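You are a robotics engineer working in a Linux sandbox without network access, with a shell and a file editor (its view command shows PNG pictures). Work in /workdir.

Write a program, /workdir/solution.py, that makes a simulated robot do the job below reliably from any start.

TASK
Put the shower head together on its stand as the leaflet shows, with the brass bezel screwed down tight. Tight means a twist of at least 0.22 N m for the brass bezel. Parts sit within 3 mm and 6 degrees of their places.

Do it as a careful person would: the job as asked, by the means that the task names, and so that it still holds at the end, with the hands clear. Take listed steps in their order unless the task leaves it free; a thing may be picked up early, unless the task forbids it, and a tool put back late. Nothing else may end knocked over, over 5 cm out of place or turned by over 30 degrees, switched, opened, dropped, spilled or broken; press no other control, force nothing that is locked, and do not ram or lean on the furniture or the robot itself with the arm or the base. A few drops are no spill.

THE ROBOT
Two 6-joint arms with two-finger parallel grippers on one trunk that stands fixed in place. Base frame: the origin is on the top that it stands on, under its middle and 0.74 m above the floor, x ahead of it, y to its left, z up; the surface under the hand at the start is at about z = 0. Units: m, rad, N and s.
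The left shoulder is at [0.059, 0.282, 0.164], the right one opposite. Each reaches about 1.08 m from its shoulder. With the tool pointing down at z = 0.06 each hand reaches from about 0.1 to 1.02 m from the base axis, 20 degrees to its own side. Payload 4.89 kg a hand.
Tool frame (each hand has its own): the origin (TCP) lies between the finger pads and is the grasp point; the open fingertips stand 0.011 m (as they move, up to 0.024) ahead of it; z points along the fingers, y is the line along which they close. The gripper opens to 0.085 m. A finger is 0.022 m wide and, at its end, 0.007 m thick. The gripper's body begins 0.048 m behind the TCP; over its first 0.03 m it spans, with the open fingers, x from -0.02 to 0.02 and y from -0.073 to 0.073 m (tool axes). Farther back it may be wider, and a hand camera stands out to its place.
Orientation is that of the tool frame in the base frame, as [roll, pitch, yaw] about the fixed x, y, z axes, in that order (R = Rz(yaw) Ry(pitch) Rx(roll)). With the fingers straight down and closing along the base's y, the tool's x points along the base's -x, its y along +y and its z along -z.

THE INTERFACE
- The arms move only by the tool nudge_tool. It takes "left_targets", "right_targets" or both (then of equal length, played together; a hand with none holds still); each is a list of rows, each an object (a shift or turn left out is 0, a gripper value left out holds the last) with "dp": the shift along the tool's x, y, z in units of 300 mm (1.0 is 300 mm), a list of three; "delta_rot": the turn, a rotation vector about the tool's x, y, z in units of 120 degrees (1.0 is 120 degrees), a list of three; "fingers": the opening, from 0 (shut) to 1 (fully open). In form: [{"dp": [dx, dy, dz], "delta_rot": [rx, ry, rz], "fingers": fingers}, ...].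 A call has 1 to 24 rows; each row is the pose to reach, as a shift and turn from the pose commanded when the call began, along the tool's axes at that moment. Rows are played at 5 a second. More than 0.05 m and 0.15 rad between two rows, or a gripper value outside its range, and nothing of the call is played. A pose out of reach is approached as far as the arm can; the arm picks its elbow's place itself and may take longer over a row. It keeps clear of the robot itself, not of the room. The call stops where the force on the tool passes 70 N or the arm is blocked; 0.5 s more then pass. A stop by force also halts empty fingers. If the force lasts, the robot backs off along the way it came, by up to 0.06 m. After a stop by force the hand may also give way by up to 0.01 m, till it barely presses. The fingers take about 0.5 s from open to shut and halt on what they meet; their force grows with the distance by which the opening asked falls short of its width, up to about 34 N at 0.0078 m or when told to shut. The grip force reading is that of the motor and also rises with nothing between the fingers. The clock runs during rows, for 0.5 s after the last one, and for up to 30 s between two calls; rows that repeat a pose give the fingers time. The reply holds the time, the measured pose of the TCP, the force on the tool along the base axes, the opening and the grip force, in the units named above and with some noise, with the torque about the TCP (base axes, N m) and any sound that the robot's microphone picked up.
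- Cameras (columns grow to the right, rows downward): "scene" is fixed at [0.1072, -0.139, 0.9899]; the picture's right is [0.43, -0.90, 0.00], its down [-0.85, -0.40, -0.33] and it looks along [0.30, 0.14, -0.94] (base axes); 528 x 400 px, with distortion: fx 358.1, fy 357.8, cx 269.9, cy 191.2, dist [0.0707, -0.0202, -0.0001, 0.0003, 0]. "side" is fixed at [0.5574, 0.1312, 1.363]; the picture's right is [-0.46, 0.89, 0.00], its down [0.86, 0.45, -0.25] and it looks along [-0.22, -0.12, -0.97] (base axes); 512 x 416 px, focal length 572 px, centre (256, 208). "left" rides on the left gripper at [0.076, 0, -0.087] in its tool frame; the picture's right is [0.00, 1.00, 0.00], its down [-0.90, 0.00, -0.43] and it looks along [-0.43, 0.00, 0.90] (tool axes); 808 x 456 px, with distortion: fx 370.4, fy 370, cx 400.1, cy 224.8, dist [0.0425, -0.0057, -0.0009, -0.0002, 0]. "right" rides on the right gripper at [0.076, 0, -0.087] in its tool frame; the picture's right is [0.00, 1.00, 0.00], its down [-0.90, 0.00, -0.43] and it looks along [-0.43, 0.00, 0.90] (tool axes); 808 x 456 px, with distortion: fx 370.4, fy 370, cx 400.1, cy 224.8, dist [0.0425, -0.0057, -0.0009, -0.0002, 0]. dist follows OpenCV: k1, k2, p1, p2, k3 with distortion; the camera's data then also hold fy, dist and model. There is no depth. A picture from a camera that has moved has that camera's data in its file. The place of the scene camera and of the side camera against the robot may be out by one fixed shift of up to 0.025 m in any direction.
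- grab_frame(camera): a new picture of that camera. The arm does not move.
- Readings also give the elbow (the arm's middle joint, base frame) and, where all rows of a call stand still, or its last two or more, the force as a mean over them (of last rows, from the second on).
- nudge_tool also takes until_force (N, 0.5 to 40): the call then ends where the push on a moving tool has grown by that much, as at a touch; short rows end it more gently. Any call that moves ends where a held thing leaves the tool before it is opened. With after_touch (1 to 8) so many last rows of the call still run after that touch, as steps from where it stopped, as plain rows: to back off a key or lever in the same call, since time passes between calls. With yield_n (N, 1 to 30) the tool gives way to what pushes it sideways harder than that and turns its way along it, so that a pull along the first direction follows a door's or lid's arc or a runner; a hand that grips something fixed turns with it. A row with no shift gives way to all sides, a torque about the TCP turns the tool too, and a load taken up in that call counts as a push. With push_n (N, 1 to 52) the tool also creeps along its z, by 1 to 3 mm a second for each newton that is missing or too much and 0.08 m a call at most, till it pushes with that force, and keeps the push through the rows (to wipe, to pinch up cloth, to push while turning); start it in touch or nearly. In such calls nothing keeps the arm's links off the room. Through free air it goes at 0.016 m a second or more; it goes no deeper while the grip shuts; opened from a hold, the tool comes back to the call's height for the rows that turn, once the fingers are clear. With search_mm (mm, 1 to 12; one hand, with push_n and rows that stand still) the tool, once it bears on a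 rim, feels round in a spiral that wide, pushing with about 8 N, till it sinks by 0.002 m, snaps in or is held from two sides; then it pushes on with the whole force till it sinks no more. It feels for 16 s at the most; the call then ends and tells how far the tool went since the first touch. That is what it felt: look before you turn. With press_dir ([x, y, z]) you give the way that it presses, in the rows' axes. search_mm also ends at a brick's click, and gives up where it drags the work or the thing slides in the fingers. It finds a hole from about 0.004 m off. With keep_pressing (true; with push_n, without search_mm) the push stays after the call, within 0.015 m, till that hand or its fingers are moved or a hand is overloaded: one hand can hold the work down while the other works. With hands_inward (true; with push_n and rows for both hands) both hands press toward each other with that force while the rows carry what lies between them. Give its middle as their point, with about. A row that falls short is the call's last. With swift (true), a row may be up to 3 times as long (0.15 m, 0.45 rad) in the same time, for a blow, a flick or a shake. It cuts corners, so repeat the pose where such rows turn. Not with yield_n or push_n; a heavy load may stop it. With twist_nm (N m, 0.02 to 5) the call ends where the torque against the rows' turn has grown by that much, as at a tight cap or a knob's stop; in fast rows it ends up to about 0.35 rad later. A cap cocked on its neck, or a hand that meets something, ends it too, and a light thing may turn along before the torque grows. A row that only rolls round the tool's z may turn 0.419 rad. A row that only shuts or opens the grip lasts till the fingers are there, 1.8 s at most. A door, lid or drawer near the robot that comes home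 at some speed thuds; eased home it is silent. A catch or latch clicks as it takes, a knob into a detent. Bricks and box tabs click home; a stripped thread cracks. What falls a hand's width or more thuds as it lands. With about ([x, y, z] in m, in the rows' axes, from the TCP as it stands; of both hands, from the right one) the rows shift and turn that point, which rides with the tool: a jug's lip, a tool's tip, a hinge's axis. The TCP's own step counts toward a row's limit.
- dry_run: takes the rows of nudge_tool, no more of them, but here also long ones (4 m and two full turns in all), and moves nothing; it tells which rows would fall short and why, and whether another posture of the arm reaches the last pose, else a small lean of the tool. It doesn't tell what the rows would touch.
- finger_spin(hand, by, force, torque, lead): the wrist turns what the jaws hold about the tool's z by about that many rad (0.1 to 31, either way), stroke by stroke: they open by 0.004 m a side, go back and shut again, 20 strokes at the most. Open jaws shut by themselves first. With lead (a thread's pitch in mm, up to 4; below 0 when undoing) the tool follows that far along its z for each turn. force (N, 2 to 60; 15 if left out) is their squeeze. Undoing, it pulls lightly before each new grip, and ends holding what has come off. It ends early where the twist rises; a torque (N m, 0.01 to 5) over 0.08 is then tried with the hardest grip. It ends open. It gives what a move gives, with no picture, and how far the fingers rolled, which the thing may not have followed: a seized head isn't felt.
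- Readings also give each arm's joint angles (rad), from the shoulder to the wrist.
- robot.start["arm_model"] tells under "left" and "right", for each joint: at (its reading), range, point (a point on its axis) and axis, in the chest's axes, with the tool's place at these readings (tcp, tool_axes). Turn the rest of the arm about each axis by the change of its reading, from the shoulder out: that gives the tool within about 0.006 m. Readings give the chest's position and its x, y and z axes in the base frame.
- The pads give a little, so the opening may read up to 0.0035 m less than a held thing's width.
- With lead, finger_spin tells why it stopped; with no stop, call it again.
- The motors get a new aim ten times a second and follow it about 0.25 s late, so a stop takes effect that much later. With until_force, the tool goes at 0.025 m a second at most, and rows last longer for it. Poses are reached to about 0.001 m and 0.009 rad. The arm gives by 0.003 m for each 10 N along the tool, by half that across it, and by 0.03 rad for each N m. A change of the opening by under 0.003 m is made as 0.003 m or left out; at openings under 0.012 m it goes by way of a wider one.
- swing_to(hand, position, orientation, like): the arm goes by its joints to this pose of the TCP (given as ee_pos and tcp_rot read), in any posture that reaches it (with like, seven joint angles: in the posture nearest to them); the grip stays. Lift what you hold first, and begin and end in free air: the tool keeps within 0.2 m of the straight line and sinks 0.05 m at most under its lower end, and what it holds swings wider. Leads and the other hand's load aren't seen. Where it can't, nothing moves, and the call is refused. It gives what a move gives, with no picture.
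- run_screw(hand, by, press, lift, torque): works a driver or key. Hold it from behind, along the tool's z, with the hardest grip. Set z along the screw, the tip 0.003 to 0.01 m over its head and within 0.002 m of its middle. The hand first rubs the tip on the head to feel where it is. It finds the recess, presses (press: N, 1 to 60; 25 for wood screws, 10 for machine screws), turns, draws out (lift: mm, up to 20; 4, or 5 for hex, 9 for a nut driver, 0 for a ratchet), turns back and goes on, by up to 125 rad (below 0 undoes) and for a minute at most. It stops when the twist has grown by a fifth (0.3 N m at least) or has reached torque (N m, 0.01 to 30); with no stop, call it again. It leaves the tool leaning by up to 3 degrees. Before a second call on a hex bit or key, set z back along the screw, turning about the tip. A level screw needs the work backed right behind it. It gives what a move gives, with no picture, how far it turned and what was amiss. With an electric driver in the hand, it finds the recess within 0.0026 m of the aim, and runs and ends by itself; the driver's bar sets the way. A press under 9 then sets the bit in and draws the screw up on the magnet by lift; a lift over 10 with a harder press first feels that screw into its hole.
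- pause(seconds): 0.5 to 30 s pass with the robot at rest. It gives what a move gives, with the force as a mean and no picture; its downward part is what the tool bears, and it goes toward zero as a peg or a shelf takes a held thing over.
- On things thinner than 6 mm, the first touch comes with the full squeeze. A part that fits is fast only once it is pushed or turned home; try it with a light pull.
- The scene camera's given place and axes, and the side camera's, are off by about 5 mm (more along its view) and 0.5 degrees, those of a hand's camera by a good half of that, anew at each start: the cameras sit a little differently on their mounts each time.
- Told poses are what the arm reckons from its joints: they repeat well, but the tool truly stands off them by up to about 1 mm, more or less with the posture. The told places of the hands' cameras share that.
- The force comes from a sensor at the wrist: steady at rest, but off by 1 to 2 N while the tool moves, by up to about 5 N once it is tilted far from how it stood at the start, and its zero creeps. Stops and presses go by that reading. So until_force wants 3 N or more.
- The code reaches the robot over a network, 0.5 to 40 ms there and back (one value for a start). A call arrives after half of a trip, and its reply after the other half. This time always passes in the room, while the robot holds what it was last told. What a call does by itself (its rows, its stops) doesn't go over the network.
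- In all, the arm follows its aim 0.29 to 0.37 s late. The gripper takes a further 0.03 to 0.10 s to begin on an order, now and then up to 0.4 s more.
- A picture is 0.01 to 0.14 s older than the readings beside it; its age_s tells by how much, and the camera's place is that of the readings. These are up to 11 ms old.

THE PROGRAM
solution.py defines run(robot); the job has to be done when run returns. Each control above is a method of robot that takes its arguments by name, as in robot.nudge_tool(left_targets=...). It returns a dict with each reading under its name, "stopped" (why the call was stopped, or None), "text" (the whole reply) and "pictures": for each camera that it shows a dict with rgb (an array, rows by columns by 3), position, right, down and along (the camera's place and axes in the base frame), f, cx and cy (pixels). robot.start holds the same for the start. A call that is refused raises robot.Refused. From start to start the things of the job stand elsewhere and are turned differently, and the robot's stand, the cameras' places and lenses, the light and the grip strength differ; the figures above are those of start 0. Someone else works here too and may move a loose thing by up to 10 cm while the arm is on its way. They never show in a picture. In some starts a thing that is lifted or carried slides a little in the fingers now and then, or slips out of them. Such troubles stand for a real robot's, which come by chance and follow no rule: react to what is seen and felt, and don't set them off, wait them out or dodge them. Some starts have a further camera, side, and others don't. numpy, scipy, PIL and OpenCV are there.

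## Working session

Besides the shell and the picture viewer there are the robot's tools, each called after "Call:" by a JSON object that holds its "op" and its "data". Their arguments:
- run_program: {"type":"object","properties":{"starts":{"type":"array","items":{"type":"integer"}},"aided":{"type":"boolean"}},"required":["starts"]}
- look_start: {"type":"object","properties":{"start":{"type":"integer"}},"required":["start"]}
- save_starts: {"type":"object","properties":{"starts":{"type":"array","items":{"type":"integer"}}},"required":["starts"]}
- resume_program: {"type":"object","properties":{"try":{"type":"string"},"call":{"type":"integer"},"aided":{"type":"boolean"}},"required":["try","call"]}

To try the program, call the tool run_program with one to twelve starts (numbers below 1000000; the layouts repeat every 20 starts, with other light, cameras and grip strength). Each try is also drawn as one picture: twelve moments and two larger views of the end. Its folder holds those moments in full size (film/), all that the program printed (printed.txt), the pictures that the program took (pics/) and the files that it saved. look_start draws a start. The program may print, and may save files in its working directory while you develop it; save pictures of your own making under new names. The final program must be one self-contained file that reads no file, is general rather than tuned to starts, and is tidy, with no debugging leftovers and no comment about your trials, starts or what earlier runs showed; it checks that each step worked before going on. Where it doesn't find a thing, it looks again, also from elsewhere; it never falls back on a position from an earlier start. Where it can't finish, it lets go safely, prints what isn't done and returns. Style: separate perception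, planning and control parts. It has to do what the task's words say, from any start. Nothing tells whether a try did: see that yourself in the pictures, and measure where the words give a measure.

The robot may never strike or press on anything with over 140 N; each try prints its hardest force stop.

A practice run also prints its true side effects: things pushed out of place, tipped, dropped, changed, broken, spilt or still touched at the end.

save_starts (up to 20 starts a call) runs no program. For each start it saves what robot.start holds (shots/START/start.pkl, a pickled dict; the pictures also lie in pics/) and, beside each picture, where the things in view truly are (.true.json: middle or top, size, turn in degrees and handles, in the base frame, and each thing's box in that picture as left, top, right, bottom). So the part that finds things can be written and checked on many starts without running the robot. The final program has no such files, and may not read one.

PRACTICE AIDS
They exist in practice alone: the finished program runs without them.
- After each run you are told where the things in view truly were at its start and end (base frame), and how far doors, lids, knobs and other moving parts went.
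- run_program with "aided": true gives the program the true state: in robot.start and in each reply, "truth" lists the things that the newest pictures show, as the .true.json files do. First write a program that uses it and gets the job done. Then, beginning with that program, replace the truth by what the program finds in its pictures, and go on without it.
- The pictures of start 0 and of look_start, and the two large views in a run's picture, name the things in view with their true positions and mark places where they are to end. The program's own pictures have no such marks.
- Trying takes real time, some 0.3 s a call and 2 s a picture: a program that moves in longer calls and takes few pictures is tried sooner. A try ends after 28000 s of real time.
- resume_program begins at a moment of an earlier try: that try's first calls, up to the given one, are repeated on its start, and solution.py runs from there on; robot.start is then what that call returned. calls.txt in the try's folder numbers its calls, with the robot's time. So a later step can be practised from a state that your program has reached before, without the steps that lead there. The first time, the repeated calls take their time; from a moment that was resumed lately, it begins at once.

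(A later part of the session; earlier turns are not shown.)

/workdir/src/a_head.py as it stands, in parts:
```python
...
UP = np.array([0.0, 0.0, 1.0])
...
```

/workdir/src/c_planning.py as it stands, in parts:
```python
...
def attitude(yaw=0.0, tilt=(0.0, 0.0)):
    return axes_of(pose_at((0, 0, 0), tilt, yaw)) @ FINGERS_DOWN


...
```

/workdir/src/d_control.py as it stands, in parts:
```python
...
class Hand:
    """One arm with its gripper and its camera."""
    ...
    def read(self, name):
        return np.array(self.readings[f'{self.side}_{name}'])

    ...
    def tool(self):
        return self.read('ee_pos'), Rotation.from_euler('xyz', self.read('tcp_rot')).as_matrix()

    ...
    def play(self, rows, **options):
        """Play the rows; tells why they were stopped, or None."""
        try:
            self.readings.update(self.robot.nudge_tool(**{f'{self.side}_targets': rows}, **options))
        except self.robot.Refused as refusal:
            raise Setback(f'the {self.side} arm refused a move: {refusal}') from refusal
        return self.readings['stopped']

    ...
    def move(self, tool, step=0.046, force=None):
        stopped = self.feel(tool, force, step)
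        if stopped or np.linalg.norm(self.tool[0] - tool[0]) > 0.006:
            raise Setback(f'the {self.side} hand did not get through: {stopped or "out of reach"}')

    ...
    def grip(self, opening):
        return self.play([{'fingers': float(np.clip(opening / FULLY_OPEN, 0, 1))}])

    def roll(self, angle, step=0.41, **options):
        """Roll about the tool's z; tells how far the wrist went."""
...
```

```bash
cd /workdir; ls; ls dev; for f in dev/build.sh dev/shim.py dev/lg.sh dev/show.py dev/x2.py dev/x4.py dev/t.py; do echo "== $f"; cat $f; done
```

```text
dev
pics
runs
shots
solution.py
src
start0
build.sh
c1.py
c2.py
e1.py
e10.py
e11.py
e12.py
e13.py
e14.py
e15.py
e16.py
e17.py
e2.py
e3.py
e4.py
e5.py
e6.py
e7.py
e8.py
e9.py
geo.py
lg.sh
lib0.py
lib1.py
mont.py
pk.py
shim.py
show.py
t.py
t1.py
t2.py
t3.py
t4.py
t5.py
t6.py
t7.py
t8.py
x1.py
x2.py
x3.py
x4.py
== dev/build.sh
#!/bin/bash
cd /workdir; cat src/[a-d]_*.py > solution.py
for x in "$@"; do cat dev/$x.py >> solution.py; done
python3 -c "import ast;ast.parse(open('solution.py').read())" && wc -l solution.py
== dev/shim.py


# ---- development shim
import pickle as _pk, sys as _sys, time as _time
np.set_printoptions(precision=4, suppress=True, linewidth=220)
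_N = [0]; _T0 = _time.time(); _LAST = {}
def _caller(n=2):
    f = _sys._getframe(n); names = []
    while f and len(names) < 3:
        if not f.f_code.co_name.startswith(('<', '_')): names.append(f.f_code.co_name)
        f = f.f_back
    return names
def _look(self):
    reply = self.robot.grab_frame(camera=self.side); picture = reply['pictures'][self.side]; _N[0] += 1
    d = dict(picture); rgb = d.pop('rgb'); name = 'v%03d_%s' % (_N[0], _caller()[0]); _LAST['truth'] = reply.get('truth')
    d.update(tcp=self.tool[0], R=self.tool[1], truth=reply.get('truth'), opening=self.opening, side=self.side, mount=self.mount, stand=self.stand, png=cv2.imencode('.png', rgb[..., ::-1])[1])
    _pk.dump(d, open(name + '.pkl', 'wb')); _LAST['name'] = name
    print('  look', name, self.side, 't=%.0f real=%.0f' % (self.readings['clock'], _time.time() - _T0))
    return View(picture, *self.tool, self.opening, self.mount)
Hand.look = _look
_measure = measure
def measure(views, shape, guess, spread, others=()):
    s = _measure(views, shape, guess, spread, others)
    if _caller()[0] != 'calibrate':
        t = [(t['centre'], t['foot_top_z'], t['tilt']) for t in _LAST.get('truth') or [] if t['name'] == shape.name]
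        print('  measure', _caller()[0], shape.name, 'q=%.2f' % s.quality, s.pose[:3], 'tilt', np.degrees(s.pose[3:5]).round(1), 'vs guess', ((s.pose - guess)[:3] * 1e3).round(1), 'truth', t)
        _pk.dump(dict(view=_LAST['name'], shape=shape.name, guess=guess, pose=s.pose, q=s.quality, caller=_caller()[0]), open('m_%s_%s.pkl' % (_LAST['name'], shape.name[:3]), 'wb'))
    return s
_play = Hand.play
def _logged(self, rows, **options):
    stopped = _play(self, rows, **options); r = self.readings
    notes = [l[:110] for l in r['text'].split('\n') if l and not l.startswith(('left_', 'right_', 'chest', 'clock', 'head')) and 'joints allow' not in l]
    print('    %.1f %s %s n=%d %s p=%s yaw=%.0f F=%s Tz=%.2f w=%.1f %s' % (r['clock'], self.side[0], '<'.join(_caller()), len(rows), options or '', (self.tool[0] * 1e3).round(1), np.degrees(yaw_and_tilt(self.tool[1])[0]), self.read('wrist_force'), self.read('wrist_torque')[2], self.opening * 1e3, notes or ''))
    return stopped
Hand.play = _logged
_run = run
def run(robot):
    try:
        _run(robot)
    except Exception:
        import traceback; traceback.print_exc(file=_sys.stdout)
    print('\n' * 3000)
== dev/lg.sh
#!/bin/bash
# lg.sh run [pattern] [after] 
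sed -E "s/'head pan[^]]*\]',? ?//; s/\[\]//; s/: the force on the tool changed by as much.*/ touch/" runs/$1/printed.txt | grep -v '^$' | cut -c1-${W:-230}
== dev/show.py


def show(robot, H, tag):
    r = robot.grab_frame(camera=H.side); cv2.imwrite('p_%s.png' % tag, r['pictures'][H.side]['rgb'][..., ::-1])
    print(tag, [(t['name'][:4], t['centre'], t['tilt'], t['yaw']) for t in r['truth'] if t['name'][:4] in ('bras', 'seal', 'nozz') or 'shell' in t['name']], H.read('wrist_torque'), H.read('gripper_force'))
== dev/x2.py


def run(robot):
    job = Job(robot)
    job.begin()
    part = PARTS[3]
    for attempt in range(3):
        try:
            job.put_on(part, PARTS)
            break
        except Setback as setback:
            print(f'SETBACK {part.shape.name}: {setback}')
            job.recover()
    import os
    print('\n' * 3000)
== dev/x4.py

def _run(robot):
    global PAST
    job = Job(robot); job.begin(); part = PARTS[3]
    rng = np.random.default_rng(int(abs(robot.start['right_ee_pos'][0]) * 1e5 + abs(robot.start['left_ee_pos'][1]) * 1e6))
    pose = job.search(part, PARTS); H = job.hands['right']
    offs = [0, -0.8, 0.8, -1.6, 1.6, -2.4, 2.4] if rng.random() < 0.5 else [0, 0.8, -0.8, 1.6, -1.6, 2.4, -2.4]
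    for off in offs + offs[:5]:
        PAST = (0.3 + off) * MM
        grasps = [g for g in ranked_grasps(job.layout, part, pose)[:10] if H.can_follow([at_travel_height(H.tool)] + carry_way(g[0], pose, g[1], H.stand, g[1])[:3])]
        hold, yaw = grasps[rng.integers(len(grasps))]
        H.travel(raised(hold.tool(pose, yaw), LOOK_BACK)); view = H.look()
        pose = measure([view], RING, pose, LOOSE_SPREAD).pose
        if not on_holder(pose): print('RES off holder', pose); break
        pose[3:5] = 0
        hp = measure([view], PUCK, pose_at(pose[:3] - 0.009 * UP), (0.0015, 0.0015, 0.0002, 0, 0, 0)).pose
        H.grip(RING_OPENING); w = H.opening
        side = -np.sign(hold.axis[1]); ax = hold.tool(pose, yaw)[1]; out = unit(side * ax[:, 1] * [1, 1, 0]); d = (pose - hp)[:3] @ out
        p2 = job.pinch_ring(H, hold, yaw, pose, view); w2 = H.opening; at = H.tool
        ok = w2 > 0.003; info = ''
        if ok:
            h = Hold.of(p2, H.tool); H.move(raised(H.tool, 0.008), step=0.003); H.feel(raised(H.tool, 0.02), step=0.02)
            s = measure([H.look()], RING, h.pose(H.tool), HELD_SPREAD); h = Hold.of(s.pose, H.tool); ok = H.opening > 0.003
            wall = h.foot + 0.028 * unit(np.array([0, side, 0]) - h.axis * h.axis[1] * side) + 0.002 * h.axis
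            info = 'q=%.2f depth=%.1f lean=%.1f roll=%.1f w=%.1f' % (s.quality, (tip_ahead(H.opening) - wall[2]) * 1e3, np.degrees(np.arctan2(-side * h.axis[1], -h.axis[2])), np.degrees(h.axis[0]), H.opening * 1e3)
            if ok:
                t = h.tool(pose_at(hp[:3] + 0.0100 * UP), yaw); H.move(raised(t, 0.005), step=0.01); H.settle(raised(t, 0.005)); H.feel(t, force=3, step=0.001)
        print('RES off=%+.1f d=%.1f w0=%.1f w=%.1f ok=%d yaw=%.0f side=%d %s' % (off, d * 1e3, w * 1e3, w2 * 1e3, ok, np.degrees(yaw), side, info))
        H.grip(0.009); H.shift(-0.015 * H.tool[1][:, 2], step=0.004); H.shift(0.03 * UP, step=0.02); H.grip(FULLY_OPEN)
== dev/t.py
import sys,glob,os,time; sys.path.insert(0,'/workdir/dev')
from pk import load
from mont import mont
for f in sorted(glob.glob('/workdir/src/[a-c]_*.py')): exec(compile(open(f).read(),f,'exec'))
np.set_printoptions(precision=2,suppress=True,linewidth=200)
def V(f,mount=np.zeros(6)):
    d=load(f); v=View(d,d['tcp'],d['R'],float(d['opening']),mount); v.d=d; return v
RUNS=[r for r in sorted(glob.glob('/workdir/runs/02[678]_*')) if os.path.exists(r+'/stand_right_80.pkl')]
def truth(r):
    T={}
    for s in('left','right'):
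        for t in load(f'{r}/survey_{s}.pkl')['truth']: T[t['name']]=t
    T['stand']=np.array(T['sealing ring']['centre'])*[1,1,0]+[0.02,0.205,0.01]
    return T
def draw(v,things,half=None,sc=3,gain=1.0,others=()):
    im=np.clip(v.rgb[...,::-1]*255*gain,0,255).astype(np.uint8); im[v.free==0,2]+=40
    c=v.project(things[0][1][:3]+UP*things[0][0].height/2) if half else None
    if half:
        M=np.array([[sc,0,(half-c[0])*sc],[0,sc,(half-c[1])*sc]]); im=cv2.warpAffine(im,M,(2*half*sc,2*half*sc),flags=cv2.INTER_CUBIC)
    else: M=np.array([[sc,0,0],[0,sc,0.]]); im=cv2.warpAffine(im,M,(808*sc,456*sc),flags=cv2.INTER_CUBIC)
    for sh,p in things:
        for u in v.project(placed(visible_edges(v,sh,p,others)[0],p)): cv2.circle(im,tuple(np.round(M@[*u,1]).astype(int)),1,(0,255,0),-1)
    return im
def VV(f):
    d=load(f); v=View(d,d['tcp'],d['R'],float(d['opening']),d['mount']); v.d=d; return v
def M(f):
    import pickle
    m=pickle.load(open(f,'rb')); v=VV(os.path.dirname(f)+'/'+m['view']+'.pkl'); m['sh']=[s for s in(FILTER,SWIRL,NOZZLE,RING,BEZEL,PUCK,STAND) if s.name==m['shape']][0]; return m,v
```

View /workdir/start0/pics/000_scene.png

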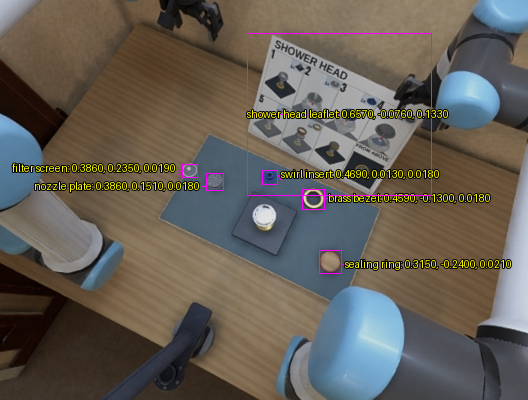

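```bash
cd /workdir; ls runs | tail -50; ls runs/032_start160 | head -80; du -sh runs; df -h . | tail -1; cat dev/x3.py
```

```text
028_start110
028_start112
028_start113
028_start114
028_start115
028_start116
028_start117
028_start119
028_start121
028_start123
028_start124
028_start131
029_start140
029_start151
029_start158
030_start140
031_start141
031_start142
031_start143
031_start144
031_start145
031_start151
032_start160
032_start161
032_start162
032_start163
032_start164
032_start165
032_start166
032_start167
032_start168
032_start169
032_start170
032_start171
033_start160
034_start160
035_start160
036_start160
037_start140
037_start141
037_start142
037_start143
037_start144
037_start146
037_start147
037_start149
037_start150
037_start151
037_start152
037_start168
calls.txt
film
film.png
m_v011_take_fil.pkl
m_v012_carry_fil.pkl
m_v013_inspect_fil.pkl
m_v016_take_swi.pkl
m_v019_take_swi.pkl
m_v020_carry_swi.pkl
m_v021_inspect_swi.pkl
m_v024_take_noz.pkl
m_v025_carry_noz.pkl
m_v026_inspect_noz.pkl
m_v029_take_hol.pkl
m_v029_take_sea.pkl
m_v030_carry_sea.pkl
m_v031_inspect_sea.pkl
m_v034_take_bra.pkl
m_v035_carry_bra.pkl
m_v036_inspect_bra.pkl
pics
printed.txt
solution.py
v001_overview.pkl
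v002_overview.pkl
v003_begin.pkl
v004_begin.pkl
v005_begin.pkl
v006_begin.pkl
v007_begin.pkl
v008_begin.pkl
v009_overview.pkl
v010_overview.pkl
v011_take.pkl
v012_carry.pkl
v013_inspect.pkl
v014_overview.pkl
v015_overview.pkl
v016_take.pkl
v017_overview.pkl
v018_overview.pkl
v019_take.pkl
v020_carry.pkl
v021_inspect.pkl
v022_overview.pkl
v023_overview.pkl
v024_take.pkl
v025_carry.pkl
v026_inspect.pkl
v027_overview.pkl
v028_overview.pkl
v029_take.pkl
v030_carry.pkl
v031_inspect.pkl
v032_overview.pkl
v033_overview.pkl
v034_take.pkl
v035_carry.pkl
v036_inspect.pkl
1.9G	runs
/dev/vda        252G  3.4G   78G   5% /

def run(robot):
    H = Hand(robot, 'right')
    H.grip(0.0605)
    show(robot, H, 'a')
    H.grip(0.07)
    show(robot, H, 'b')
```

```bash
cd /workdir; dev/lg.sh 032_start160 | grep -n "screw_down" | tail -48 | cut -c1-220; tail -25 runs/032_start160/calls.txt | cut -c1-200
```

```text
176:    207.8 r grip<regrip<screw_down n=1  p=[333.3 -34.6 136.9] yaw=0 F=[ 0.1 -0.3  0.5] Tz=0.00 w=68.8 
177:    210.4 r roll<regrip<screw_down n=9  p=[333.3 -34.5 136.6] yaw=-161 F=[ 0.6 -0.7  0.3] Tz=0.01 w=68.8 
180:    213.2 r grip<regrip<screw_down n=1  p=[333.8 -34.9 137.8] yaw=-161 F=[ 0.1 -0.8  2.4] Tz=0.00 w=59.2 
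181:    217.1 r roll<screw_down<put_on n=14 {'push_n': 4, 'twist_nm': 0.3} p=[334.3 -35.4 135.8] yaw=-126 F=[ 0.  -0.2  3.9] Tz=0.04 w=59.2 
182:    218.2 r grip<regrip<screw_down n=1  p=[334.1 -35.4 134.7] yaw=-125 F=[ 0.3 -0.2  0.9] Tz=0.01 w=68.8 
183:    221.7 r roll<regrip<screw_down n=14  p=[333.8 -35.2 134.4] yaw=-167 F=[ 0.5 -0.2  0.3] Tz=0.00 w=68.8 
184:    222.7 r grip<regrip<screw_down n=1  p=[333.8 -35.  134.6] yaw=-167 F=[0.4 0.1 0.1] Tz=0.06 w=59.5 
185:    226.6 r roll<screw_down<put_on n=14 {'push_n': 4, 'twist_nm': 0.3} p=[334.2 -35.  132.5] yaw=-131 F=[3.4 1.8 2.6] Tz=0.04 w=59.5 
186:    228.1 r grip<regrip<screw_down n=1  p=[334.1 -35.  132.5] yaw=-132 F=[ 0.8 -0.3  0.2] Tz=0.00 w=69.1 
187:    231.6 r roll<regrip<screw_down n=14  p=[334.1 -34.8 131. ] yaw=-163 F=[0.3 0.  0.2] Tz=0.01 w=69.1 
193:    237.0 r grip<regrip<screw_down n=1  p=[333.  -35.1 134. ] yaw=-162 F=[-1.3  2.7 -0.3] Tz=-0.03 w=58.3 
194:    240.9 r roll<screw_down<put_on n=14 {'push_n': 4, 'twist_nm': 0.3} p=[334.  -35.6 132.1] yaw=-126 F=[1.7 1.  5.2] Tz=0.03 w=58.3 
195:    242.4 r grip<regrip<screw_down n=1  p=[333.9 -35.6 132. ] yaw=-127 F=[ 0.4 -0.2  0.2] Tz=0.00 w=69.1 
196:    245.9 r roll<regrip<screw_down n=14  p=[333.8 -35.5 130.1] yaw=-158 F=[ 0.2 -0.3 -0.2] Tz=0.00 w=69.1 
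202:    251.3 r grip<regrip<screw_down n=1  p=[333.2 -35.1 131.1] yaw=-158 F=[ 0.3 -1.8  1.7] Tz=-0.03 w=59.5 
203:    252.8 r roll<screw_down<put_on n=4 {'push_n': 4, 'twist_nm': 0.3} p=[333.8 -34.  130.2] yaw=130 F=[1.7 4.1 2.8] Tz=0.04 w=59.5 
204:    258.3 r roll<screw_down<put_on n=24 {'twist_nm': 0.22} p=[334.3 -34.  129.8] yaw=91 F=[0.7 0.3 0.3] Tz=-0.23 w=59.5 ['stopped in row 24 (right hand): the torque grew by the amount asked; the commanded pose is now
205:    259.2 r roll<screw_down<put_on n=1  p=[334.3 -34.  129.7] yaw=91 F=[-0.6 -1.3  2. ] Tz=0.27 w=59.5 
206:    260.1 r roll<screw_down<put_on n=1  p=[334.4 -34.  129.7] yaw=90 F=[0.4 0.  0.4] Tz=0.32 w=59.5 
207:    260.9 r roll<screw_down<put_on n=1  p=[334.4 -33.9 129.7] yaw=89 F=[ 0.7 -0.1  0.4] Tz=0.32 w=59.5 
208:    261.8 r roll<screw_down<put_on n=1  p=[334.4 -33.9 129.7] yaw=88 F=[ 0.4 -0.4  0.5] Tz=0.30 w=59.5 
209:    262.7 r roll<screw_down<put_on n=1  p=[334.4 -33.8 129.7] yaw=87 F=[ 0.9 -0.5  0.2] Tz=0.28 w=59.5 
210:    263.6 r roll<screw_down<put_on n=1  p=[334.4 -33.8 129.7] yaw=86 F=[ 0.7 -0.5  0.5] Tz=0.27 w=59.5 
211:    264.4 r roll<screw_down<put_on n=1  p=[334.5 -33.7 129.7] yaw=85 F=[0.5 0.  0.4] Tz=0.24 w=59.5 
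212:    265.3 r roll<screw_down<put_on n=1  p=[334.5 -33.7 129.7] yaw=84 F=[0.4 0.1 0.3] Tz=0.22 w=59.2 
213:    266.2 r roll<screw_down<put_on n=1  p=[334.5 -33.7 129.7] yaw=83 F=[0.4 0.  0.6] Tz=0.17 w=59.2 
214:    267.1 r roll<screw_down<put_on n=1  p=[334.5 -33.6 129.7] yaw=82 F=[0.3 0.3 0.6] Tz=0.11 w=59.2 
215:    267.9 r roll<screw_down<put_on n=1  p=[334.6 -33.6 129.7] yaw=81 F=[0.4 0.2 0.6] Tz=0.11 w=59.2 
216:    268.8 r roll<screw_down<put_on n=1  p=[334.6 -33.6 129.7] yaw=80 F=[0.4 0.  0.5] Tz=0.09 w=58.8 
217:    269.7 r roll<screw_down<put_on n=1  p=[334.6 -33.6 129.8] yaw=79 F=[0.2 0.1 0.5] Tz=0.10 w=58.8 
218:    270.5 r roll<screw_down<put_on n=1  p=[334.6 -33.6 129.8] yaw=77 F=[0.3 0.  0.5] Tz=0.15 w=58.3 
219:    271.4 r roll<screw_down<put_on n=1  p=[334.6 -33.5 129.8] yaw=77 F=[ 0.4 -0.1  0.3] Tz=0.36 w=58.3 
220:    272.3 r roll<screw_down<put_on n=1  p=[334.7 -33.5 129.8] yaw=76 F=[ 0.  -0.3  0.9] Tz=0.42 w=58.3 
221:    273.1 r steady_twist<screw_down<put_on n=1  p=[334.7 -33.5 129.8] yaw=76 F=[-1.  -0.8  2.2] Tz=0.40 w=58.3 
222:    274.0 r steady_twist<screw_down<put_on n=1  p=[334.7 -33.5 129.8] yaw=76 F=[ 0.8 -0.4  0.8] Tz=0.00 w=58.3 
223:    274.9 r steady_twist<screw_down<put_on n=1  p=[334.7 -33.5 129.7] yaw=76 F=[1.4 0.3 0.5] Tz=-0.02 w=58.3 
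224:    275.8 r roll<screw_down<put_on n=1  p=[334.7 -33.5 129.7] yaw=75 F=[-0.4 -0.3  1. ] Tz=0.49 w=58.3 
225:    276.6 r steady_twist<screw_down<put_on n=1  p=[334.7 -33.5 129.7] yaw=75 F=[-0.4 -0.3  1.1] Tz=0.48 w=58.3 
226:    277.5 r steady_twist<screw_down<put_on n=1  p=[334.7 -33.5 129.6] yaw=75 F=[ 0.1 -1.   1.7] Tz=0.14 w=58.3 
227:    278.4 r steady_twist<screw_down<put_on n=1  p=[334.7 -33.5 129.6] yaw=75 F=[0.7 0.5 0.9] Tz=0.24 w=58.3 
228:    279.3 r roll<screw_down<put_on n=1  p=[334.6 -33.6 129.6] yaw=75 F=[4.6 1.3 0.9] Tz=0.42 w=58.3 
229:    280.1 r steady_twist<screw_down<put_on n=1  p=[334.6 -33.6 129.6] yaw=74 F=[3.6 1.3 0.6] Tz=0.38 w=58.3 
230:    281.0 r steady_twist<screw_down<put_on n=1  p=[334.6 -33.7 129.6] yaw=74 F=[2.9 1.5 0.8] Tz=0.38 w=58.8 
231:    281.9 r steady_twist<screw_down<put_on n=1  p=[334.5 -33.7 129.5] yaw=74 F=[2.8 1.3 0.7] Tz=0.35 w=58.8 
233:    282.8 r grip<screw_down<put_on n=1  p=[404.9  86.4 354. ] yaw=78 F=[-1.8  0.6  0. ] Tz=-0.12 w=86.4 ['the right forearm leant on something, up to 197 N', 'heard: thud', 'stops so far: 1, the hardest at 2377 N', '
199 266.2 s nudge_tool
200 267.1 s nudge_tool
201 267.9 s nudge_tool
202 268.8 s nudge_tool
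203 269.7 s nudge_tool
204 270.5 s nudge_tool
205 271.4 s nudge_tool
206 272.3 s nudge_tool
207 273.1 s nudge_tool
208 274.0 s nudge_tool
209 274.9 s nudge_tool
210 275.8 s nudge_tool
211 276.6 s nudge_tool
212 277.5 s nudge_tool
213 278.4 s nudge_tool
214 279.3 s nudge_tool
215 280.1 s nudge_tool
216 281.0 s nudge_tool
217 281.9 s nudge_tool
218 282.8 s nudge_tool
219 284.2 s nudge_tool
220 285.1 s nudge_tool
221 287.0 s nudge_tool
222 287.0 s grab_frame
223 290.1 s nudge_tool
```

```bash
cd /workdir; for s in 164 166 167 169 170 171; do echo == $s; dev/lg.sh 032_start$s | grep -E "screw_down|DBG bezel" | tail -22 | sed -E 's/.*(n=[0-9]+).*yaw=([-0-9]+) (F=.*Tz=[-0-9.]+ w=[0-9.]+).*/\1 \2 \3/' | tr '\n' ';' | cut -c1-1500; echo; grep -n "" runs/032_start$s/calls.txt | wc -l; done
```

```text
== 164
n=1 93 F=[-0.4  0.2  0.3] Tz=0.28 w=59.7;n=1 93 F=[-0.6  0.3 -0.2] Tz=0.27 w=59.3;n=1 91 F=[-0.2 -0.1  0. ] Tz=0.24 w=59.3;n=1 90 F=[-0.8 -0.2 -0.1] Tz=0.15 w=59.3;n=1 89 F=[-0.9 -0.1  0.1] Tz=0.14 w=59.3;n=1 88 F=[-0.6  0.   0.4] Tz=0.13 w=58.9;n=1 87 F=[-0.3  0.2  0.3] Tz=0.15 w=58.9;n=1 86 F=[-0.2  0.   0.3] Tz=0.18 w=58.5;n=1 86 F=[0.1 0.3 0.3] Tz=0.45 w=58.5;n=1 85 F=[1.6 1.3 0.3] Tz=0.21 w=58.5;n=1 85 F=[0.6 1.4 0.4] Tz=0.12 w=58.5;n=1 85 F=[-1.4 -0.3  2.3] Tz=0.37 w=58.5;n=1 85 F=[-0.3  0.4  0.5] Tz=0.44 w=58.5;n=1 85 F=[0.9 1.3 0.4] Tz=0.17 w=58.5;n=1 84 F=[0.5 1.1 0.2] Tz=0.23 w=58.5;n=1 84 F=[-1.5  0.1  0.7] Tz=0.46 w=58.5;n=1 84 F=[1.4 0.3 0.4] Tz=0.37 w=58.5;n=1 83 F=[0.4 1.3 0.3] Tz=0.32 w=58.5;n=1 83 F=[-1.1  0.3  0.4] Tz=0.45 w=58.5;n=1 83 F=[-0.8  0.6  0.6] Tz=0.46 w=58.5;DBG bezel: 3.05 turns, 0.46 N m;n=1 83 F=[-0.4  0.2  0.3] Tz=0.01 w=69.8;

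212
== 166
n=14 -126 F=[-0.4 -1.1  2.5] Tz=0.05 w=58.4;n=1 -126 F=[ 0.   0.2 -0.4] Tz=0.01 w=69.1;n=14 -157 F=[-0.2  0.9  0.1] Tz=-0.01 w=69.1;n=1 -157 F=[-0.3  0.2  0.3] Tz=0.01 w=59.5;n=14 -122 F=[-0.3 -0.4  3. ] Tz=0.04 w=59.5;n=1 -122 F=[-0.4  0.2  0. ] Tz=-0.01 w=69.1;n=14 -153 F=[-0.3  0.6 -0.1] Tz=-0.01 w=69.1;n=1 -153 F=[ 2.9 -0.9 -0.3] Tz=0.00 w=59.2;n=15 -127 F=[-1.9 -4.8  3.4] Tz=0.02 w=58.4;n=1 -127 F=[-0.3  0.4 -0.3] Tz=-0.01 w=69.1;n=14 -159 F=[ 0.4  0.6 -0.1] Tz=-0.02 w=69.1;n=1 -159 F=[ 2.1 -2.   1.9] Tz=0.01 w=59.5;n=3 139 F=[ 0.1 -6.5  2.5] Tz=0.05 w=59.5;n=24 98 F=[-1.9 -3.1  3.1] Tz=0.23 w=59.5;n=24 82 F=[ 0.2 -0.6  1. ] Tz=-0.19 w=58.4;n=1 82 F=[ 1.3  0.2 -0.2] Tz=0.14 w=58.4;n=1 82 F=[ 0.5  0.6 -0.1] Tz=0.45 w=58.9;n=1 81 F=[ 0.4  0.2 -0.2] Tz=0.43 w=58.9;n=1 81 F=[ 0.5  0.2 -0.3] Tz=0.41 w=58.9;n=1 81 F=[ 0.4  0.5 -0.4] Tz=0.31 w=58.9;DBG bezel: 3.06 turns, 0.31 N m;n=1 81 F=[ 0.1  0.1 -0.4] Tz=0.00 w=70.4;

197
== 167
n=1 89 F=[ 0.8  0.  -0.1] Tz=0.47 w=58.9;n=1 88 F=[0.3 0.4 0.1] Tz=0.29 w=58.9;n=1 88 F=[ 0.9  0.2 -0.2] Tz=0.23 w=58.9;n=1 88 F=[ 0.2  0.4 -0.1] Tz=0.29 w=58.9;n=1 88 F=[-0.5 -0.2  0. ] Tz=0.44 w=58.9;n=1 87 F=[ 0.2 -0.1  0.2] Tz=0.28 w=58.9;n=1 87 F=[-0.8 -0.2  0.2] Tz=0.47 w=58.9;n=1 87 F=[-0.8 -0.4  0. ] Tz=0.34 w=58.9;n=1 87 F=[ 0.3 -0.5  0. ] Tz=0.53 w=58.9;n=1 86 F=[-0.6 -0.9  0.2] Tz=0.53 w=58.9;n=1 86 F=[0.8 0.3 0.2] Tz=0.33 w=58.9;n=1 86 F=[1.  0.4 0.4] Tz=0.22 w=58.9;n=1 86 F=[ 0.1 -0.4  0.3] Tz=0.56 w=59.3;n=1 86 F=[0.4 0.  0.1] Tz=0.44 w=59.3;n=1 85 F=[1.  0.  0.3] Tz=0.26 w=59.3;n=1 85 F=[ 0.7  0.9 -0.1] Tz=0.28 w=59.3;n=1 85 F=[ 0.3 -0.7  0.5] Tz=0.55 w=59.3;n=1 85 F=[ 0.4 -0.6  0.4] Tz=0.45 w=59.3;n=1 84 F=[1.2 0.3 0.4] Tz=0.32 w=59.3;n=1 84 F=[-0.8 -1.1  0.3] Tz=0.39 w=59.3;DBG bezel: 3.02 turns, 0.39 N m;n=1 83 F=[-0.3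  0.1  0.1] Tz=-0.02 w=69.9;

231
== 169
n=14 -137 F=[-1.6 -3.9  1.7] Tz=0.04 w=59.1;n=1 -137 F=[ 0.4 -0.1  0.7] Tz=0.01 w=68.8;n=14 -168 F=[-0.1 -0.1  0.1] Tz=0.02 w=68.8;n=1 -169 F=[ 0.3 -5.2  0.5] Tz=0.03 w=59.1;n=4 118 F=[-2.4 -6.3  5.2] Tz=0.08 w=59.1;n=24 79 F=[-0.7 -0.2  0.1] Tz=-0.01 w=58.4;n=1 78 F=[-0.5 -0.4  0.1] Tz=0.27 w=58.4;n=1 77 F=[ 1.6  0.4 -0.3] Tz=0.30 w=58.4;n=1 77 F=[-0.8 -0.5 -0.1] Tz=0.43 w=58.4;n=1 76 F=[-0.1 -1.3  1.3] Tz=0.24 w=58.4;n=1 76 F=[-0.8 -0.1  0.2] Tz=0.44 w=58.4;n=1 76 F=[1.3 0.5 0.2] Tz=0.07 w=58.4;n=1 75 F=[ 0.9 -0.9  0.4] Tz=0.44 w=58.4;n=1 75 F=[-1.1 -0.3  0.8] Tz=0.57 w=58.4;n=1 75 F=[ 0.1 -0.2  0.5] Tz=0.29 w=58.4;n=1 75 F=[0.4 0.1 0.3] Tz=0.26 w=58.4;n=1 75 F=[ 0.3 -0.9  0.6] Tz=0.44 w=58.9;n=1 75 F=[ 0.2 -0.7  0.6] Tz=0.45 w=58.9;n=1 74 F=[-0.6 -0.6  0.4] Tz=0.47 w=58.9;n=1 74 F=[ 0.  -1.   0.7] Tz=0.35 w=58.9;DBG bezel: 3.02 turns, 0.35 N m;n=1 74 F=[ 0.1 -0.2  0.1] Tz=0.00 w=70.4;

269
== 170
n=1 85 F=[-0.1 -0.3  0.6] Tz=0.52 w=58.3;n=1 85 F=[ 1.2 -0.1  1. ] Tz=0.13 w=58.3;n=1 85 F=[0.1 0.7 0.4] Tz=0.44 w=58.3;n=1 85 F=[1.5 0.4 0.4] Tz=0.07 w=58.3;n=1 84 F=[0.9 0.3 0.4] Tz=0.42 w=58.3;n=1 84 F=[1.  0.  0.4] Tz=0.25 w=58.3;n=1 84 F=[1.4 0.2 0.6] Tz=0.20 w=58.9;n=1 84 F=[1.2 0.3 0.3] Tz=0.15 w=58.9;n=1 83 F=[1.  0.1 0.7] Tz=0.56 w=58.9;n=1 83 F=[ 0.8 -0.2  1. ] Tz=0.42 w=58.9;n=1 83 F=[ 1.  -0.4  0.5] Tz=0.18 w=58.9;n=1 83 F=[ 1.2 -0.5  0.7] Tz=0.09 w=58.9;n=1 82 F=[0.3 0.  0.4] Tz=0.55 w=58.9;n=1 82 F=[ 0.9 -0.2  0.8] Tz=0.36 w=58.9;n=1 82 F=[1.1 0.2 0.6] Tz=0.30 w=58.9;n=1 82 F=[0.6 0.1 0.4] Tz=0.32 w=58.9;n=1 81 F=[1.  0.3 0.4] Tz=0.56 w=58.9;n=1 81 F=[0.3 0.3 0.6] Tz=0.43 w=59.1;n=1 81 F=[0.3 0.  0.4] Tz=0.43 w=59.1;n=1 81 F=[ 0.8 -0.2  0.8] Tz=0.15 w=59.1;DBG bezel: 3.06 turns, 0.15 N m;n=1 80 F=[-0.1  0.1  0.6] Tz=-0.01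 w=70.7;

229
== 171
n=1 88 F=[-1.  -0.3  0.4] Tz=0.22 w=59.5;n=1 88 F=[ 0.6 -0.2 -0.5] Tz=0.35 w=59.5;n=1 87 F=[0.3 0.1 0.3] Tz=0.32 w=59.5;n=1 86 F=[0.4 0.1 0.2] Tz=0.30 w=59.2;n=1 85 F=[ 0.7 -0.3 -0.5] Tz=0.28 w=59.2;n=1 83 F=[ 0.5 -0.2 -0.2] Tz=0.19 w=59.2;n=1 82 F=[ 0.5 -0.2  0.2] Tz=0.18 w=59.2;n=1 82 F=[ 0.5 -0.4 -0.2] Tz=0.18 w=58.8;n=1 80 F=[ 0.4  0.  -0.3] Tz=0.17 w=58.8;n=1 80 F=[ 0.6 -0.5 -0.4] Tz=0.15 w=58.4;n=1 79 F=[ 0.1 -0.2  0.6] Tz=0.39 w=58.4;n=1 79 F=[ 0.5  1.1 -0.6] Tz=0.29 w=58.4;n=1 78 F=[ 0.3 -0.3  1.3] Tz=0.14 w=58.4;n=1 78 F=[1.1 0.4 0.1] Tz=-0.15 w=58.4;n=1 78 F=[ 0.6 -0.6  0.8] Tz=0.34 w=58.4;n=1 77 F=[ 1.1 -0.3  0.1] Tz=0.24 w=58.4;n=1 76 F=[ 1.4 -0.1  0.3] Tz=0.42 w=58.4;n=1 76 F=[ 0.7  0.9 -0.5] Tz=0.59 w=58.4;n=1 76 F=[ 0.   0.8 -0.4] Tz=0.50 w=58.4;n=1 76 F=[0.1 0.1 0. ] Tz=0.28 w=58.4;DBG bezel: 3.05 turns, 0.28 N m;n=1 75 F=[ 0.3  0.6 -0.5] Tz=-0.01 w=69.9;

227
```

```bash
cd /workdir; cat > dev/x5.py <<'EOF'

def run(robot):
    import time
    np.set_printoptions(precision=2, suppress=True, linewidth=220)
    H = Hand(robot, 'right'); rng = np.random.default_rng(1); t0 = time.time()
    H.grip(0.0605); H.grip(0.07)
    home = H.tool[0].copy()
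    def state():
        T = {t['name'][:4]: t for t in H.readings.get('truth') or []}
        return [(k, T[k]['centre'], T[k]['yaw']) for k in T if k in ('bras', 'show') and 'leaf' not in T[k]['name']]
    def blown():
        return np.linalg.norm(H.tool[0] - home) > 0.01 or 'stops so far' in H.readings['text']
    H.readings.update(robot.grab_frame(camera='right')); print(state())
    for i in range(120):
        H.move((home, attitude(np.radians(rng.uniform(60, 100)))))
        H.grip(0.055); w = H.opening; tw = []
        for k in range(8):
            H.roll(np.radians(1.0)); tw.append(H.twist)
            if H.twist > 0.36: break
        st = []
        for k in range(2):
            H.play([{}]); st.append(H.twist)
        pre = blown()
        H.grip(0.07)
        print(i, 'w=%.1f' % (w * 1e3), np.array(tw), np.array(st), H.read('wrist_force'), state(), 'real %.0f' % (time.time() - t0))
        if pre or blown():
            print('BLOWN', pre, H.readings['text']); break
    H.readings.update(robot.grab_frame(camera='right')); print(state())
    print('\n' * 3000)
EOF
dev/build.sh x5
```

```text
998 solution.py
```

Call:
{"op": "resume_program", "data": {"try": "032_start160", "call": 217, "aided": true}}

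```text
start 160: the program ran to its end; ended at 346 s after 67 calls; force stops 1, the hardest at 1315 N; side effects: none; picture: runs/038_start160/film.png
truly, at the start (base frame, m): filter screen middle [0.386, 0.235, 0.019], turned 125.0 degrees; swirl insert middle [0.469, 0.013, 0.018], turned -111.0 degrees; nozzle plate middle [0.386, 0.151, 0.018], turned 136.0 degrees; sealing ring middle [0.315, -0.24, 0.021], turned -90.0 degrees; brass bezel middle [0.459, -0.13, 0.018], turned -89.0 degrees; shower head leaflet middle [0.657, -0.076, 0.133], turned -95.0 degrees; shower head shell middle [0.335, -0.035, 0.062], turned -90.0 degrees; shower head board middle [0.37, -0.035, 0.011], turned -90.0 degrees
truly, at the end (base frame, m): nozzle plate middle [0.421, -0.151, 0.123], turned 12.0 degrees; sealing ring middle [0.424, -0.155, 0.121], turned 149.0 degrees; brass bezel middle [0.42, -0.15, 0.12], turned 144.0 degrees; shower head board middle [0.371, -0.036, 0.011], turned -90.0 degrees; shower head shell middle [0.42, -0.15, 0.062], turned 159.0 degrees; shower head leaflet middle [0.657, -0.076, 0.133], turned -95.0 degrees
```

```bash
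cd /workdir; grep -v '^$' runs/038_start160/printed.txt | cut -c1-260
```

```text
[('bras', [0.335, -0.035, 0.113], -94.0)]
0 w=59.2 [0.1  0.1  0.09 0.08 0.18 0.42] [0.27 0.24] [ 0.4 -0.1  0.1] [('bras', [0.335, -0.035, 0.113], -94.0)] real 61
1 w=58.3 [0.4] [0.42 0.31] [0.3 0.4 0.2] [('bras', [0.335, -0.035, 0.113], -94.0)] real 89
2 w=59.5 [0.27 0.25 0.24 0.25 0.26 0.22 0.12 0.14] [0.14 0.07] [ 0.1 -0.3 -0.2] [('bras', [0.335, -0.035, 0.113], -94.0)] real 152
3 w=58.3 [0.4] [0.14 0.33] [0.3 0.1 0.1] [('bras', [0.335, -0.035, 0.113], -94.0)] real 182
4 w=58.8 [0.46] [0.37 0.2 ] [ 0.2 -0.4  0.3] [('bras', [0.335, -0.035, 0.113], -94.0)] real 207
5 w=58.8 [0.1  0.27 0.48] [0.31 0.12] [ 0.1 -0.5  0.4] [('bras', [0.335, -0.035, 0.113], -94.0)] real 244
6 w=59.2 [ 0.    0.    0.    0.   -0.01  0.    0.02  0.01] [0.04 0.04] [-0.8 -0.7 -2.2] [('bras', [0.42, -0.15, 0.12], 144.0)] real 265
BLOWN True clock: 345.9
left_ee_pos: [0.273, 0.3305, 0.5191]
left_tcp_rot: [-3.14, -0.105, -3.14]
left_wrist_force: [-0.1, 0.1, 0.6]
left_mean force: [-0.06, 0.2, 0.33]
left_wrist_torque: [0.01, -0.03, 0.0]
left_opening: 0.0852
left_gripper_force: 0.0
left_joint angles: [-0.197, -0.489, 0.0, 1.429, 0.838, 1.59, -0.194]
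left_elbow: [-0.134, 0.3739, 0.5389]
right_ee_pos: [0.4158, 0.0275, 0.2399]
right_tcp_rot: [-2.792, 0.309, -1.571]
right_wrist_force: [-0.8, -0.7, -2.2]
right_mean force: [-0.8, -0.78, -2.16]
right_wrist_torque: [0.17, -0.18, 0.03]
right_opening: 0.0708
right_gripper_force: 0.0
right_joint angles: [0.654, 0.017, 0.0, 2.023, 2.501, 1.552, -0.857]
right_elbow: [0.0619, -0.4101, 0.5891]
right joints allow a turn about the tool's z of: [3.84, -2.094]
chest position: [-0.0002, 0.0001, 0.164]
chest axes: [[1.0, 0.0, 0.0], [0.0, 1.0, 0.0], [0.0, 0.0, 1.0]]
stops so far: 1, the hardest at 1315 N
[('bras', [0.42, -0.15, 0.12], 144.0)]
```

```bash
cd /workdir; cat > dev/x5.py <<'EOF'

def run(robot):
    import time
    np.set_printoptions(precision=2, suppress=True, linewidth=220)
    H = Hand(robot, 'right'); rng = np.random.default_rng(1); t0 = time.time()
    H.grip(0.0605); H.grip(0.07)
    home = H.tool[0].copy()
    def blown():
        return np.linalg.norm(H.tool[0] - home) > 0.015 or 'stops so far' in H.readings['text']
    def idle(n, tag):
        t = time.time(); out = []
        for k in range(n):
            H.play([{}]); out.append(np.r_[H.read('wrist_force'), H.read('wrist_torque')])
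        out = np.array(out)
        print(tag, 'w=%.1f g=%.1f' % (H.opening * 1e3, H.read('gripper_force')), 'Tz', out[:, 5], 'sdF', out[:, :3].std(0), 'sdT', out[:, 3:5].std(0), 'real/call %.1f' % ((time.time() - t) / n), flush=True)
        if blown(): print('BLOWN'); raise SystemExit
    try:
        idle(3, 'open')
        for dz in (0.006, 0.003, 0):
            for yaw in (74, 85):
                H.move((home + dz * UP, attitude(np.radians(yaw))))
                for sq in (0.057, 0.054, 0.0):
                    H.grip(sq); idle(4, 'dz=%.0f yaw=%d sq=%.3f' % (dz * 1e3, yaw, sq))
                H.grip(0.07)
    except SystemExit:
        pass
    print('\n' * 3000)
EOF
dev/build.sh x5
```

```text
996 solution.py
```

Call:
{"op": "resume_program", "data": {"try": "032_start160", "call": 217, "aided": true}}

```text
start 160: the program crashed; ended at 305 s after 23 calls; force stops 0; side effects: none; picture: runs/039_start160/film.png
truly, at the start (base frame, m): filter screen middle [0.386, 0.235, 0.019], turned 125.0 degrees; swirl insert middle [0.469, 0.013, 0.018], turned -111.0 degrees; nozzle plate middle [0.386, 0.151, 0.018], turned 136.0 degrees; sealing ring middle [0.315, -0.24, 0.021], turned -90.0 degrees; brass bezel middle [0.459, -0.13, 0.018], turned -89.0 degrees; shower head leaflet middle [0.657, -0.076, 0.133], turned -95.0 degrees; shower head shell middle [0.335, -0.035, 0.062], turned -90.0 degrees; shower head board middle [0.37, -0.035, 0.011], turned -90.0 degrees
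truly, at the end (base frame, m): nozzle plate middle [0.335, -0.035, 0.118], turned 135.0 degrees; sealing ring middle [0.335, -0.036, 0.104], turned -87.0 degrees; brass bezel middle [0.335, -0.035, 0.113], turned -94.0 degrees; shower head shell middle [0.335, -0.035, 0.062], turned -90.0 degrees; shower head board middle [0.37, -0.035, 0.011], turned -90.0 degrees; shower head leaflet middle [0.657, -0.076, 0.133], turned -95.0 degrees
open w=70.3 g=0.1 Tz [-0.01 -0.01 -0.01] sdF [0.   0.08 0.05] sdT [0.01 0.  ] real/call 0.8
dz=6 yaw=74 sq=0.057 w=58.3 g=18.4 Tz [0.02 0.01 0.01 0.02] sdF [0.09 0.04 0.15] sdT [0.01 0.01] real/call 5.5
dz=6 yaw=74 sq=0.054 w=58.3 g=18.0 Tz [0.01 0.03 0.04 0.04] sdF [0.17 0.08 0.12] sdT [0.01 0.01] real/call 5.4
dz=6 yaw=74 sq=0.000 w=41.5 g=37.6 Tz [ 0.04  0.01  0.58 -0.31] sdF [0.4  1.13 5.98] sdT [0.21 0.54] real/call 8.3
Traceback (most recent call last):
  File "solution.py", line 990, in run
    H.move((home + dz * UP, attitude(np.radians(yaw))))
    ~~~~~~^^^^^^^^^^^^^^^^^^^^^^^^^^^^^^^^^^^^^^^^^^^^^
  File "solution.py", line 678, in move
    raise Setback(f'the {self.side} hand did not get through: {stopped or "out of reach"}')
<run_path>.Setback: the right hand did not get through: out of reach
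```

```bash
cd /workdir; grep -v '^$' runs/039_start160/printed.txt | cut -c1-260
```

```text
open w=70.3 g=0.1 Tz [-0.01 -0.01 -0.01] sdF [0.   0.08 0.05] sdT [0.01 0.  ] real/call 0.8
dz=6 yaw=74 sq=0.057 w=58.3 g=18.4 Tz [0.02 0.01 0.01 0.02] sdF [0.09 0.04 0.15] sdT [0.01 0.01] real/call 5.5
dz=6 yaw=74 sq=0.054 w=58.3 g=18.0 Tz [0.01 0.03 0.04 0.04] sdF [0.17 0.08 0.12] sdT [0.01 0.01] real/call 5.4
dz=6 yaw=74 sq=0.000 w=41.5 g=37.6 Tz [ 0.04  0.01  0.58 -0.31] sdF [0.4  1.13 5.98] sdT [0.21 0.54] real/call 8.3
Traceback (most recent call last):
  File "solution.py", line 990, in run
    H.move((home + dz * UP, attitude(np.radians(yaw))))
    ~~~~~~^^^^^^^^^^^^^^^^^^^^^^^^^^^^^^^^^^^^^^^^^^^^^
  File "solution.py", line 678, in move
    raise Setback(f'the {self.side} hand did not get through: {stopped or "out of reach"}')
<run_path>.Setback: the right hand did not get through: out of reach
```

```bash
cd /workdir; python3 - <<'EOF'
s=open('dev/x5.py').read()
a=s.index("        idle(3, 'open')"); b=s.index("    except SystemExit")
s=s[:a]+"""        for dz in (0.004, 0.002, 0, -0.002):
            for yaw in (74, 85):
                H.move((home + dz * UP, attitude(np.radians(yaw))))
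                H.grip(0.056); idle(3, 'dz=%.0f yaw=%d unloaded' % (dz * 1e3, yaw))
                H.roll(np.radians(1)); a = H.twist; H.roll(np.radians(0.7)); idle(4, '      loaded %.2f %.2f' % (a, H.twist))
                H.grip(0.07)
"""+s[b:]
open('dev/x5.py','w').write(s)
EOF
dev/build.sh x5
```

```text
995 solution.py
```

Call:
{"op": "resume_program", "data": {"try": "032_start160", "call": 217, "aided": true}}

```text
start 160: the program ran to its end; ended at 374 s after 98 calls; force stops 0; side effects: none; picture: runs/040_start160/film.png
truly, at the start (base frame, m): filter screen middle [0.386, 0.235, 0.019], turned 125.0 degrees; swirl insert middle [0.469, 0.013, 0.018], turned -111.0 degrees; nozzle plate middle [0.386, 0.151, 0.018], turned 136.0 degrees; sealing ring middle [0.315, -0.24, 0.021], turned -90.0 degrees; brass bezel middle [0.459, -0.13, 0.018], turned -89.0 degrees; shower head leaflet middle [0.657, -0.076, 0.133], turned -95.0 degrees; shower head shell middle [0.335, -0.035, 0.062], turned -90.0 degrees; shower head board middle [0.37, -0.035, 0.011], turned -90.0 degrees
truly, at the end (base frame, m): nozzle plate middle [0.335, -0.035, 0.118], turned 135.0 degrees; sealing ring middle [0.335, -0.036, 0.104], turned -87.0 degrees; brass bezel middle [0.335, -0.035, 0.113], turned -95.0 degrees; shower head shell middle [0.335, -0.035, 0.062], turned -90.0 degrees; shower head board middle [0.37, -0.035, 0.011], turned -90.0 degrees; shower head leaflet middle [0.657, -0.076, 0.133], turned -95.0 degrees
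```

```bash
cd /workdir; grep -v '^$' runs/040_start160/printed.txt | cut -c1-260
```

```text
dz=4 yaw=74 unloaded w=58.3 g=17.5 Tz [ 0.16 -0.01  0.21] sdF [0.37 0.31 0.7 ] sdT [0.1  0.21] real/call 5.5
      loaded 0.42 0.47 w=58.8 g=18.7 Tz [0.26 0.25 0.23 0.37] sdF [0.31 0.34 0.35] sdT [0.1  0.22] real/call 5.5
dz=4 yaw=85 unloaded w=59.5 g=17.4 Tz [ 0.07 -0.1  -0.11] sdF [0.83 0.54 1.13] sdT [0.03 0.04] real/call 5.6
      loaded 0.25 0.23 w=59.5 g=17.0 Tz [ 0.12 -0.02  0.02  0.13] sdF [1.   0.62 1.09] sdT [0.02 0.13] real/call 4.6
dz=2 yaw=74 unloaded w=58.3 g=17.9 Tz [-0.05  0.25 -0.01] sdF [0.4  0.16 0.21] sdT [0.09 0.21] real/call 4.8
      loaded 0.40 0.51 w=58.8 g=18.7 Tz [0.29 0.48 0.21 0.33] sdF [0.22 0.24 0.15] sdT [0.08 0.17] real/call 5.1
dz=2 yaw=85 unloaded w=59.5 g=17.9 Tz [-0.1  -0.06  0.03] sdF [0.74 0.45 0.85] sdT [0.02 0.24] real/call 5.4
      loaded 0.27 0.25 w=59.5 g=17.6 Tz [ 0.24  0.05  0.16 -0.03] sdF [1.03 0.75 0.93] sdT [0.03 0.12] real/call 5.1
dz=0 yaw=74 unloaded w=58.8 g=18.3 Tz [0.2  0.2  0.04] sdF [0.36 0.34 0.37] sdT [0.07 0.12] real/call 4.5
      loaded 0.45 0.50 w=58.8 g=18.7 Tz [0.32 0.44 0.22 0.22] sdF [0.25 0.15 0.07] sdT [0.08 0.13] real/call 5.3
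dz=0 yaw=85 unloaded w=59.5 g=18.5 Tz [-0.11 -0.04  0.02] sdF [0.47 0.42 1.29] sdT [0.02 0.17] real/call 5.1
      loaded 0.21 0.28 w=59.5 g=17.9 Tz [ 0.19  0.04 -0.05  0.13] sdF [0.86 0.66 0.83] sdT [0.02 0.18] real/call 5.7
dz=-2 yaw=74 unloaded w=58.3 g=17.6 Tz [-0.16  0.33 -0.03] sdF [0.6  0.31 0.25] sdT [0.12 0.24] real/call 5.1
      loaded 0.53 0.52 w=58.8 g=18.7 Tz [0.49 0.17 0.2  0.12] sdF [0.4  0.23 0.09] sdT [0.07 0.13] real/call 5.0
dz=-2 yaw=85 unloaded w=59.5 g=17.9 Tz [-0.03 -0.07 -0.12] sdF [0.37 0.05 0.05] sdT [0.01 0.13] real/call 4.8
      loaded 0.31 0.29 w=59.5 g=17.3 Tz [0.26 0.05 0.17 0.11] sdF [0.86 0.41 0.65] sdT [0.03 0.14] real/call 3.8
```

```bash
cd /workdir; sed -i 's/for dz in (0.004, 0.002, 0, -0.002):/for dz in (0.006, 0.005, 0.007):/; s/idle(3, .dz=%.0f yaw=%d unloaded. % (dz \* 1e3, yaw))/idle(3, "z=%.1f yaw=%d unloaded" % ((H.tool[0][2] - tip_ahead(0.059)) * 1e3, yaw))/' dev/x5.py; dev/build.sh x5
```

```text
995 solution.py
```

Call:
{"op": "resume_program", "data": {"try": "032_start160", "call": 217, "aided": true}}

```text
start 160: the program ran to its end; ended at 354 s after 74 calls; force stops 0; side effects: none; picture: runs/041_start160/film.png
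truly, at the start (base frame, m): filter screen middle [0.386, 0.235, 0.019], turned 125.0 degrees; swirl insert middle [0.469, 0.013, 0.018], turned -111.0 degrees; nozzle plate middle [0.386, 0.151, 0.018], turned 136.0 degrees; sealing ring middle [0.315, -0.24, 0.021], turned -90.0 degrees; brass bezel middle [0.459, -0.13, 0.018], turned -89.0 degrees; shower head leaflet middle [0.657, -0.076, 0.133], turned -95.0 degrees; shower head shell middle [0.335, -0.035, 0.062], turned -90.0 degrees; shower head board middle [0.37, -0.035, 0.011], turned -90.0 degrees
truly, at the end (base frame, m): nozzle plate middle [0.335, -0.035, 0.118], turned 135.0 degrees; sealing ring middle [0.335, -0.036, 0.104], turned -87.0 degrees; brass bezel middle [0.335, -0.035, 0.113], turned -94.0 degrees; shower head shell middle [0.335, -0.035, 0.062], turned -90.0 degrees; shower head board middle [0.37, -0.035, 0.011], turned -90.0 degrees; shower head leaflet middle [0.657, -0.076, 0.133], turned -95.0 degrees
```

```bash
cd /workdir; grep -v '^$' runs/041_start160/printed.txt | cut -c1-260
```

```text
z=117.1 yaw=74 unloaded w=58.3 g=17.0 Tz [0.01 0.   0.01] sdF [0.09 0.09 0.12] sdT [0.01 0.02] real/call 5.4
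      loaded 0.35 0.44 w=58.3 g=17.9 Tz [0.4  0.36 0.3  0.36] sdF [0.3  0.13 0.19] sdT [0.04 0.05] real/call 4.7
z=120.5 yaw=85 unloaded w=54.8 g=7.9 Tz [0.04 0.04 0.04] sdF [0.   0.   0.09] sdT [0. 0.] real/call 3.7
      loaded 0.06 -0.13 w=53.2 g=3.2 Tz [-0.03 -0.04 -0.04 -0.03] sdF [0.08 0.04 0.1 ] sdT [0.01 0.01] real/call 3.3
z=111.8 yaw=74 unloaded w=58.8 g=18.5 Tz [0.07 0.05 0.16] sdF [0.31 0.21 0.09] sdT [0.06 0.1 ] real/call 4.9
      loaded 0.48 0.49 w=58.8 g=19.3 Tz [0.44 0.41 0.18 0.37] sdF [0.53 1.   0.62] sdT [0.06 0.09] real/call 4.7
z=115.5 yaw=85 unloaded w=59.5 g=17.5 Tz [-0.09 -0.04  0.1 ] sdF [1.1  0.71 1.06] sdT [0.02 0.09] real/call 4.2
      loaded 0.26 0.25 w=59.5 g=17.2 Tz [0.2  0.11 0.14 0.08] sdF [0.25 0.29 0.69] sdT [0.   0.14] real/call 4.7
z=119.0 yaw=74 unloaded w=56.4 g=1.3 Tz [0. 0. 0.] sdF [0.05 0.21 0.05] sdT [0.02 0.  ] real/call 3.3
      loaded 0.03 0.06 w=56.4 g=2.7 Tz [0.04 0.04 0.04 0.03] sdF [0.18 0.12 0.07] sdT [0.01 0.03] real/call 3.3
z=117.8 yaw=85 unloaded w=55.6 g=6.5 Tz [ 0.   -0.03 -0.03] sdF [0.05 0.14 0.09] sdT [0.01 0.01] real/call 3.0
      loaded 0.07 0.07 w=55.2 g=5.2 Tz [0.06 0.06 0.07 0.06] sdF [0.1  0.05 0.07] sdT [0.   0.01] real/call 3.1
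```

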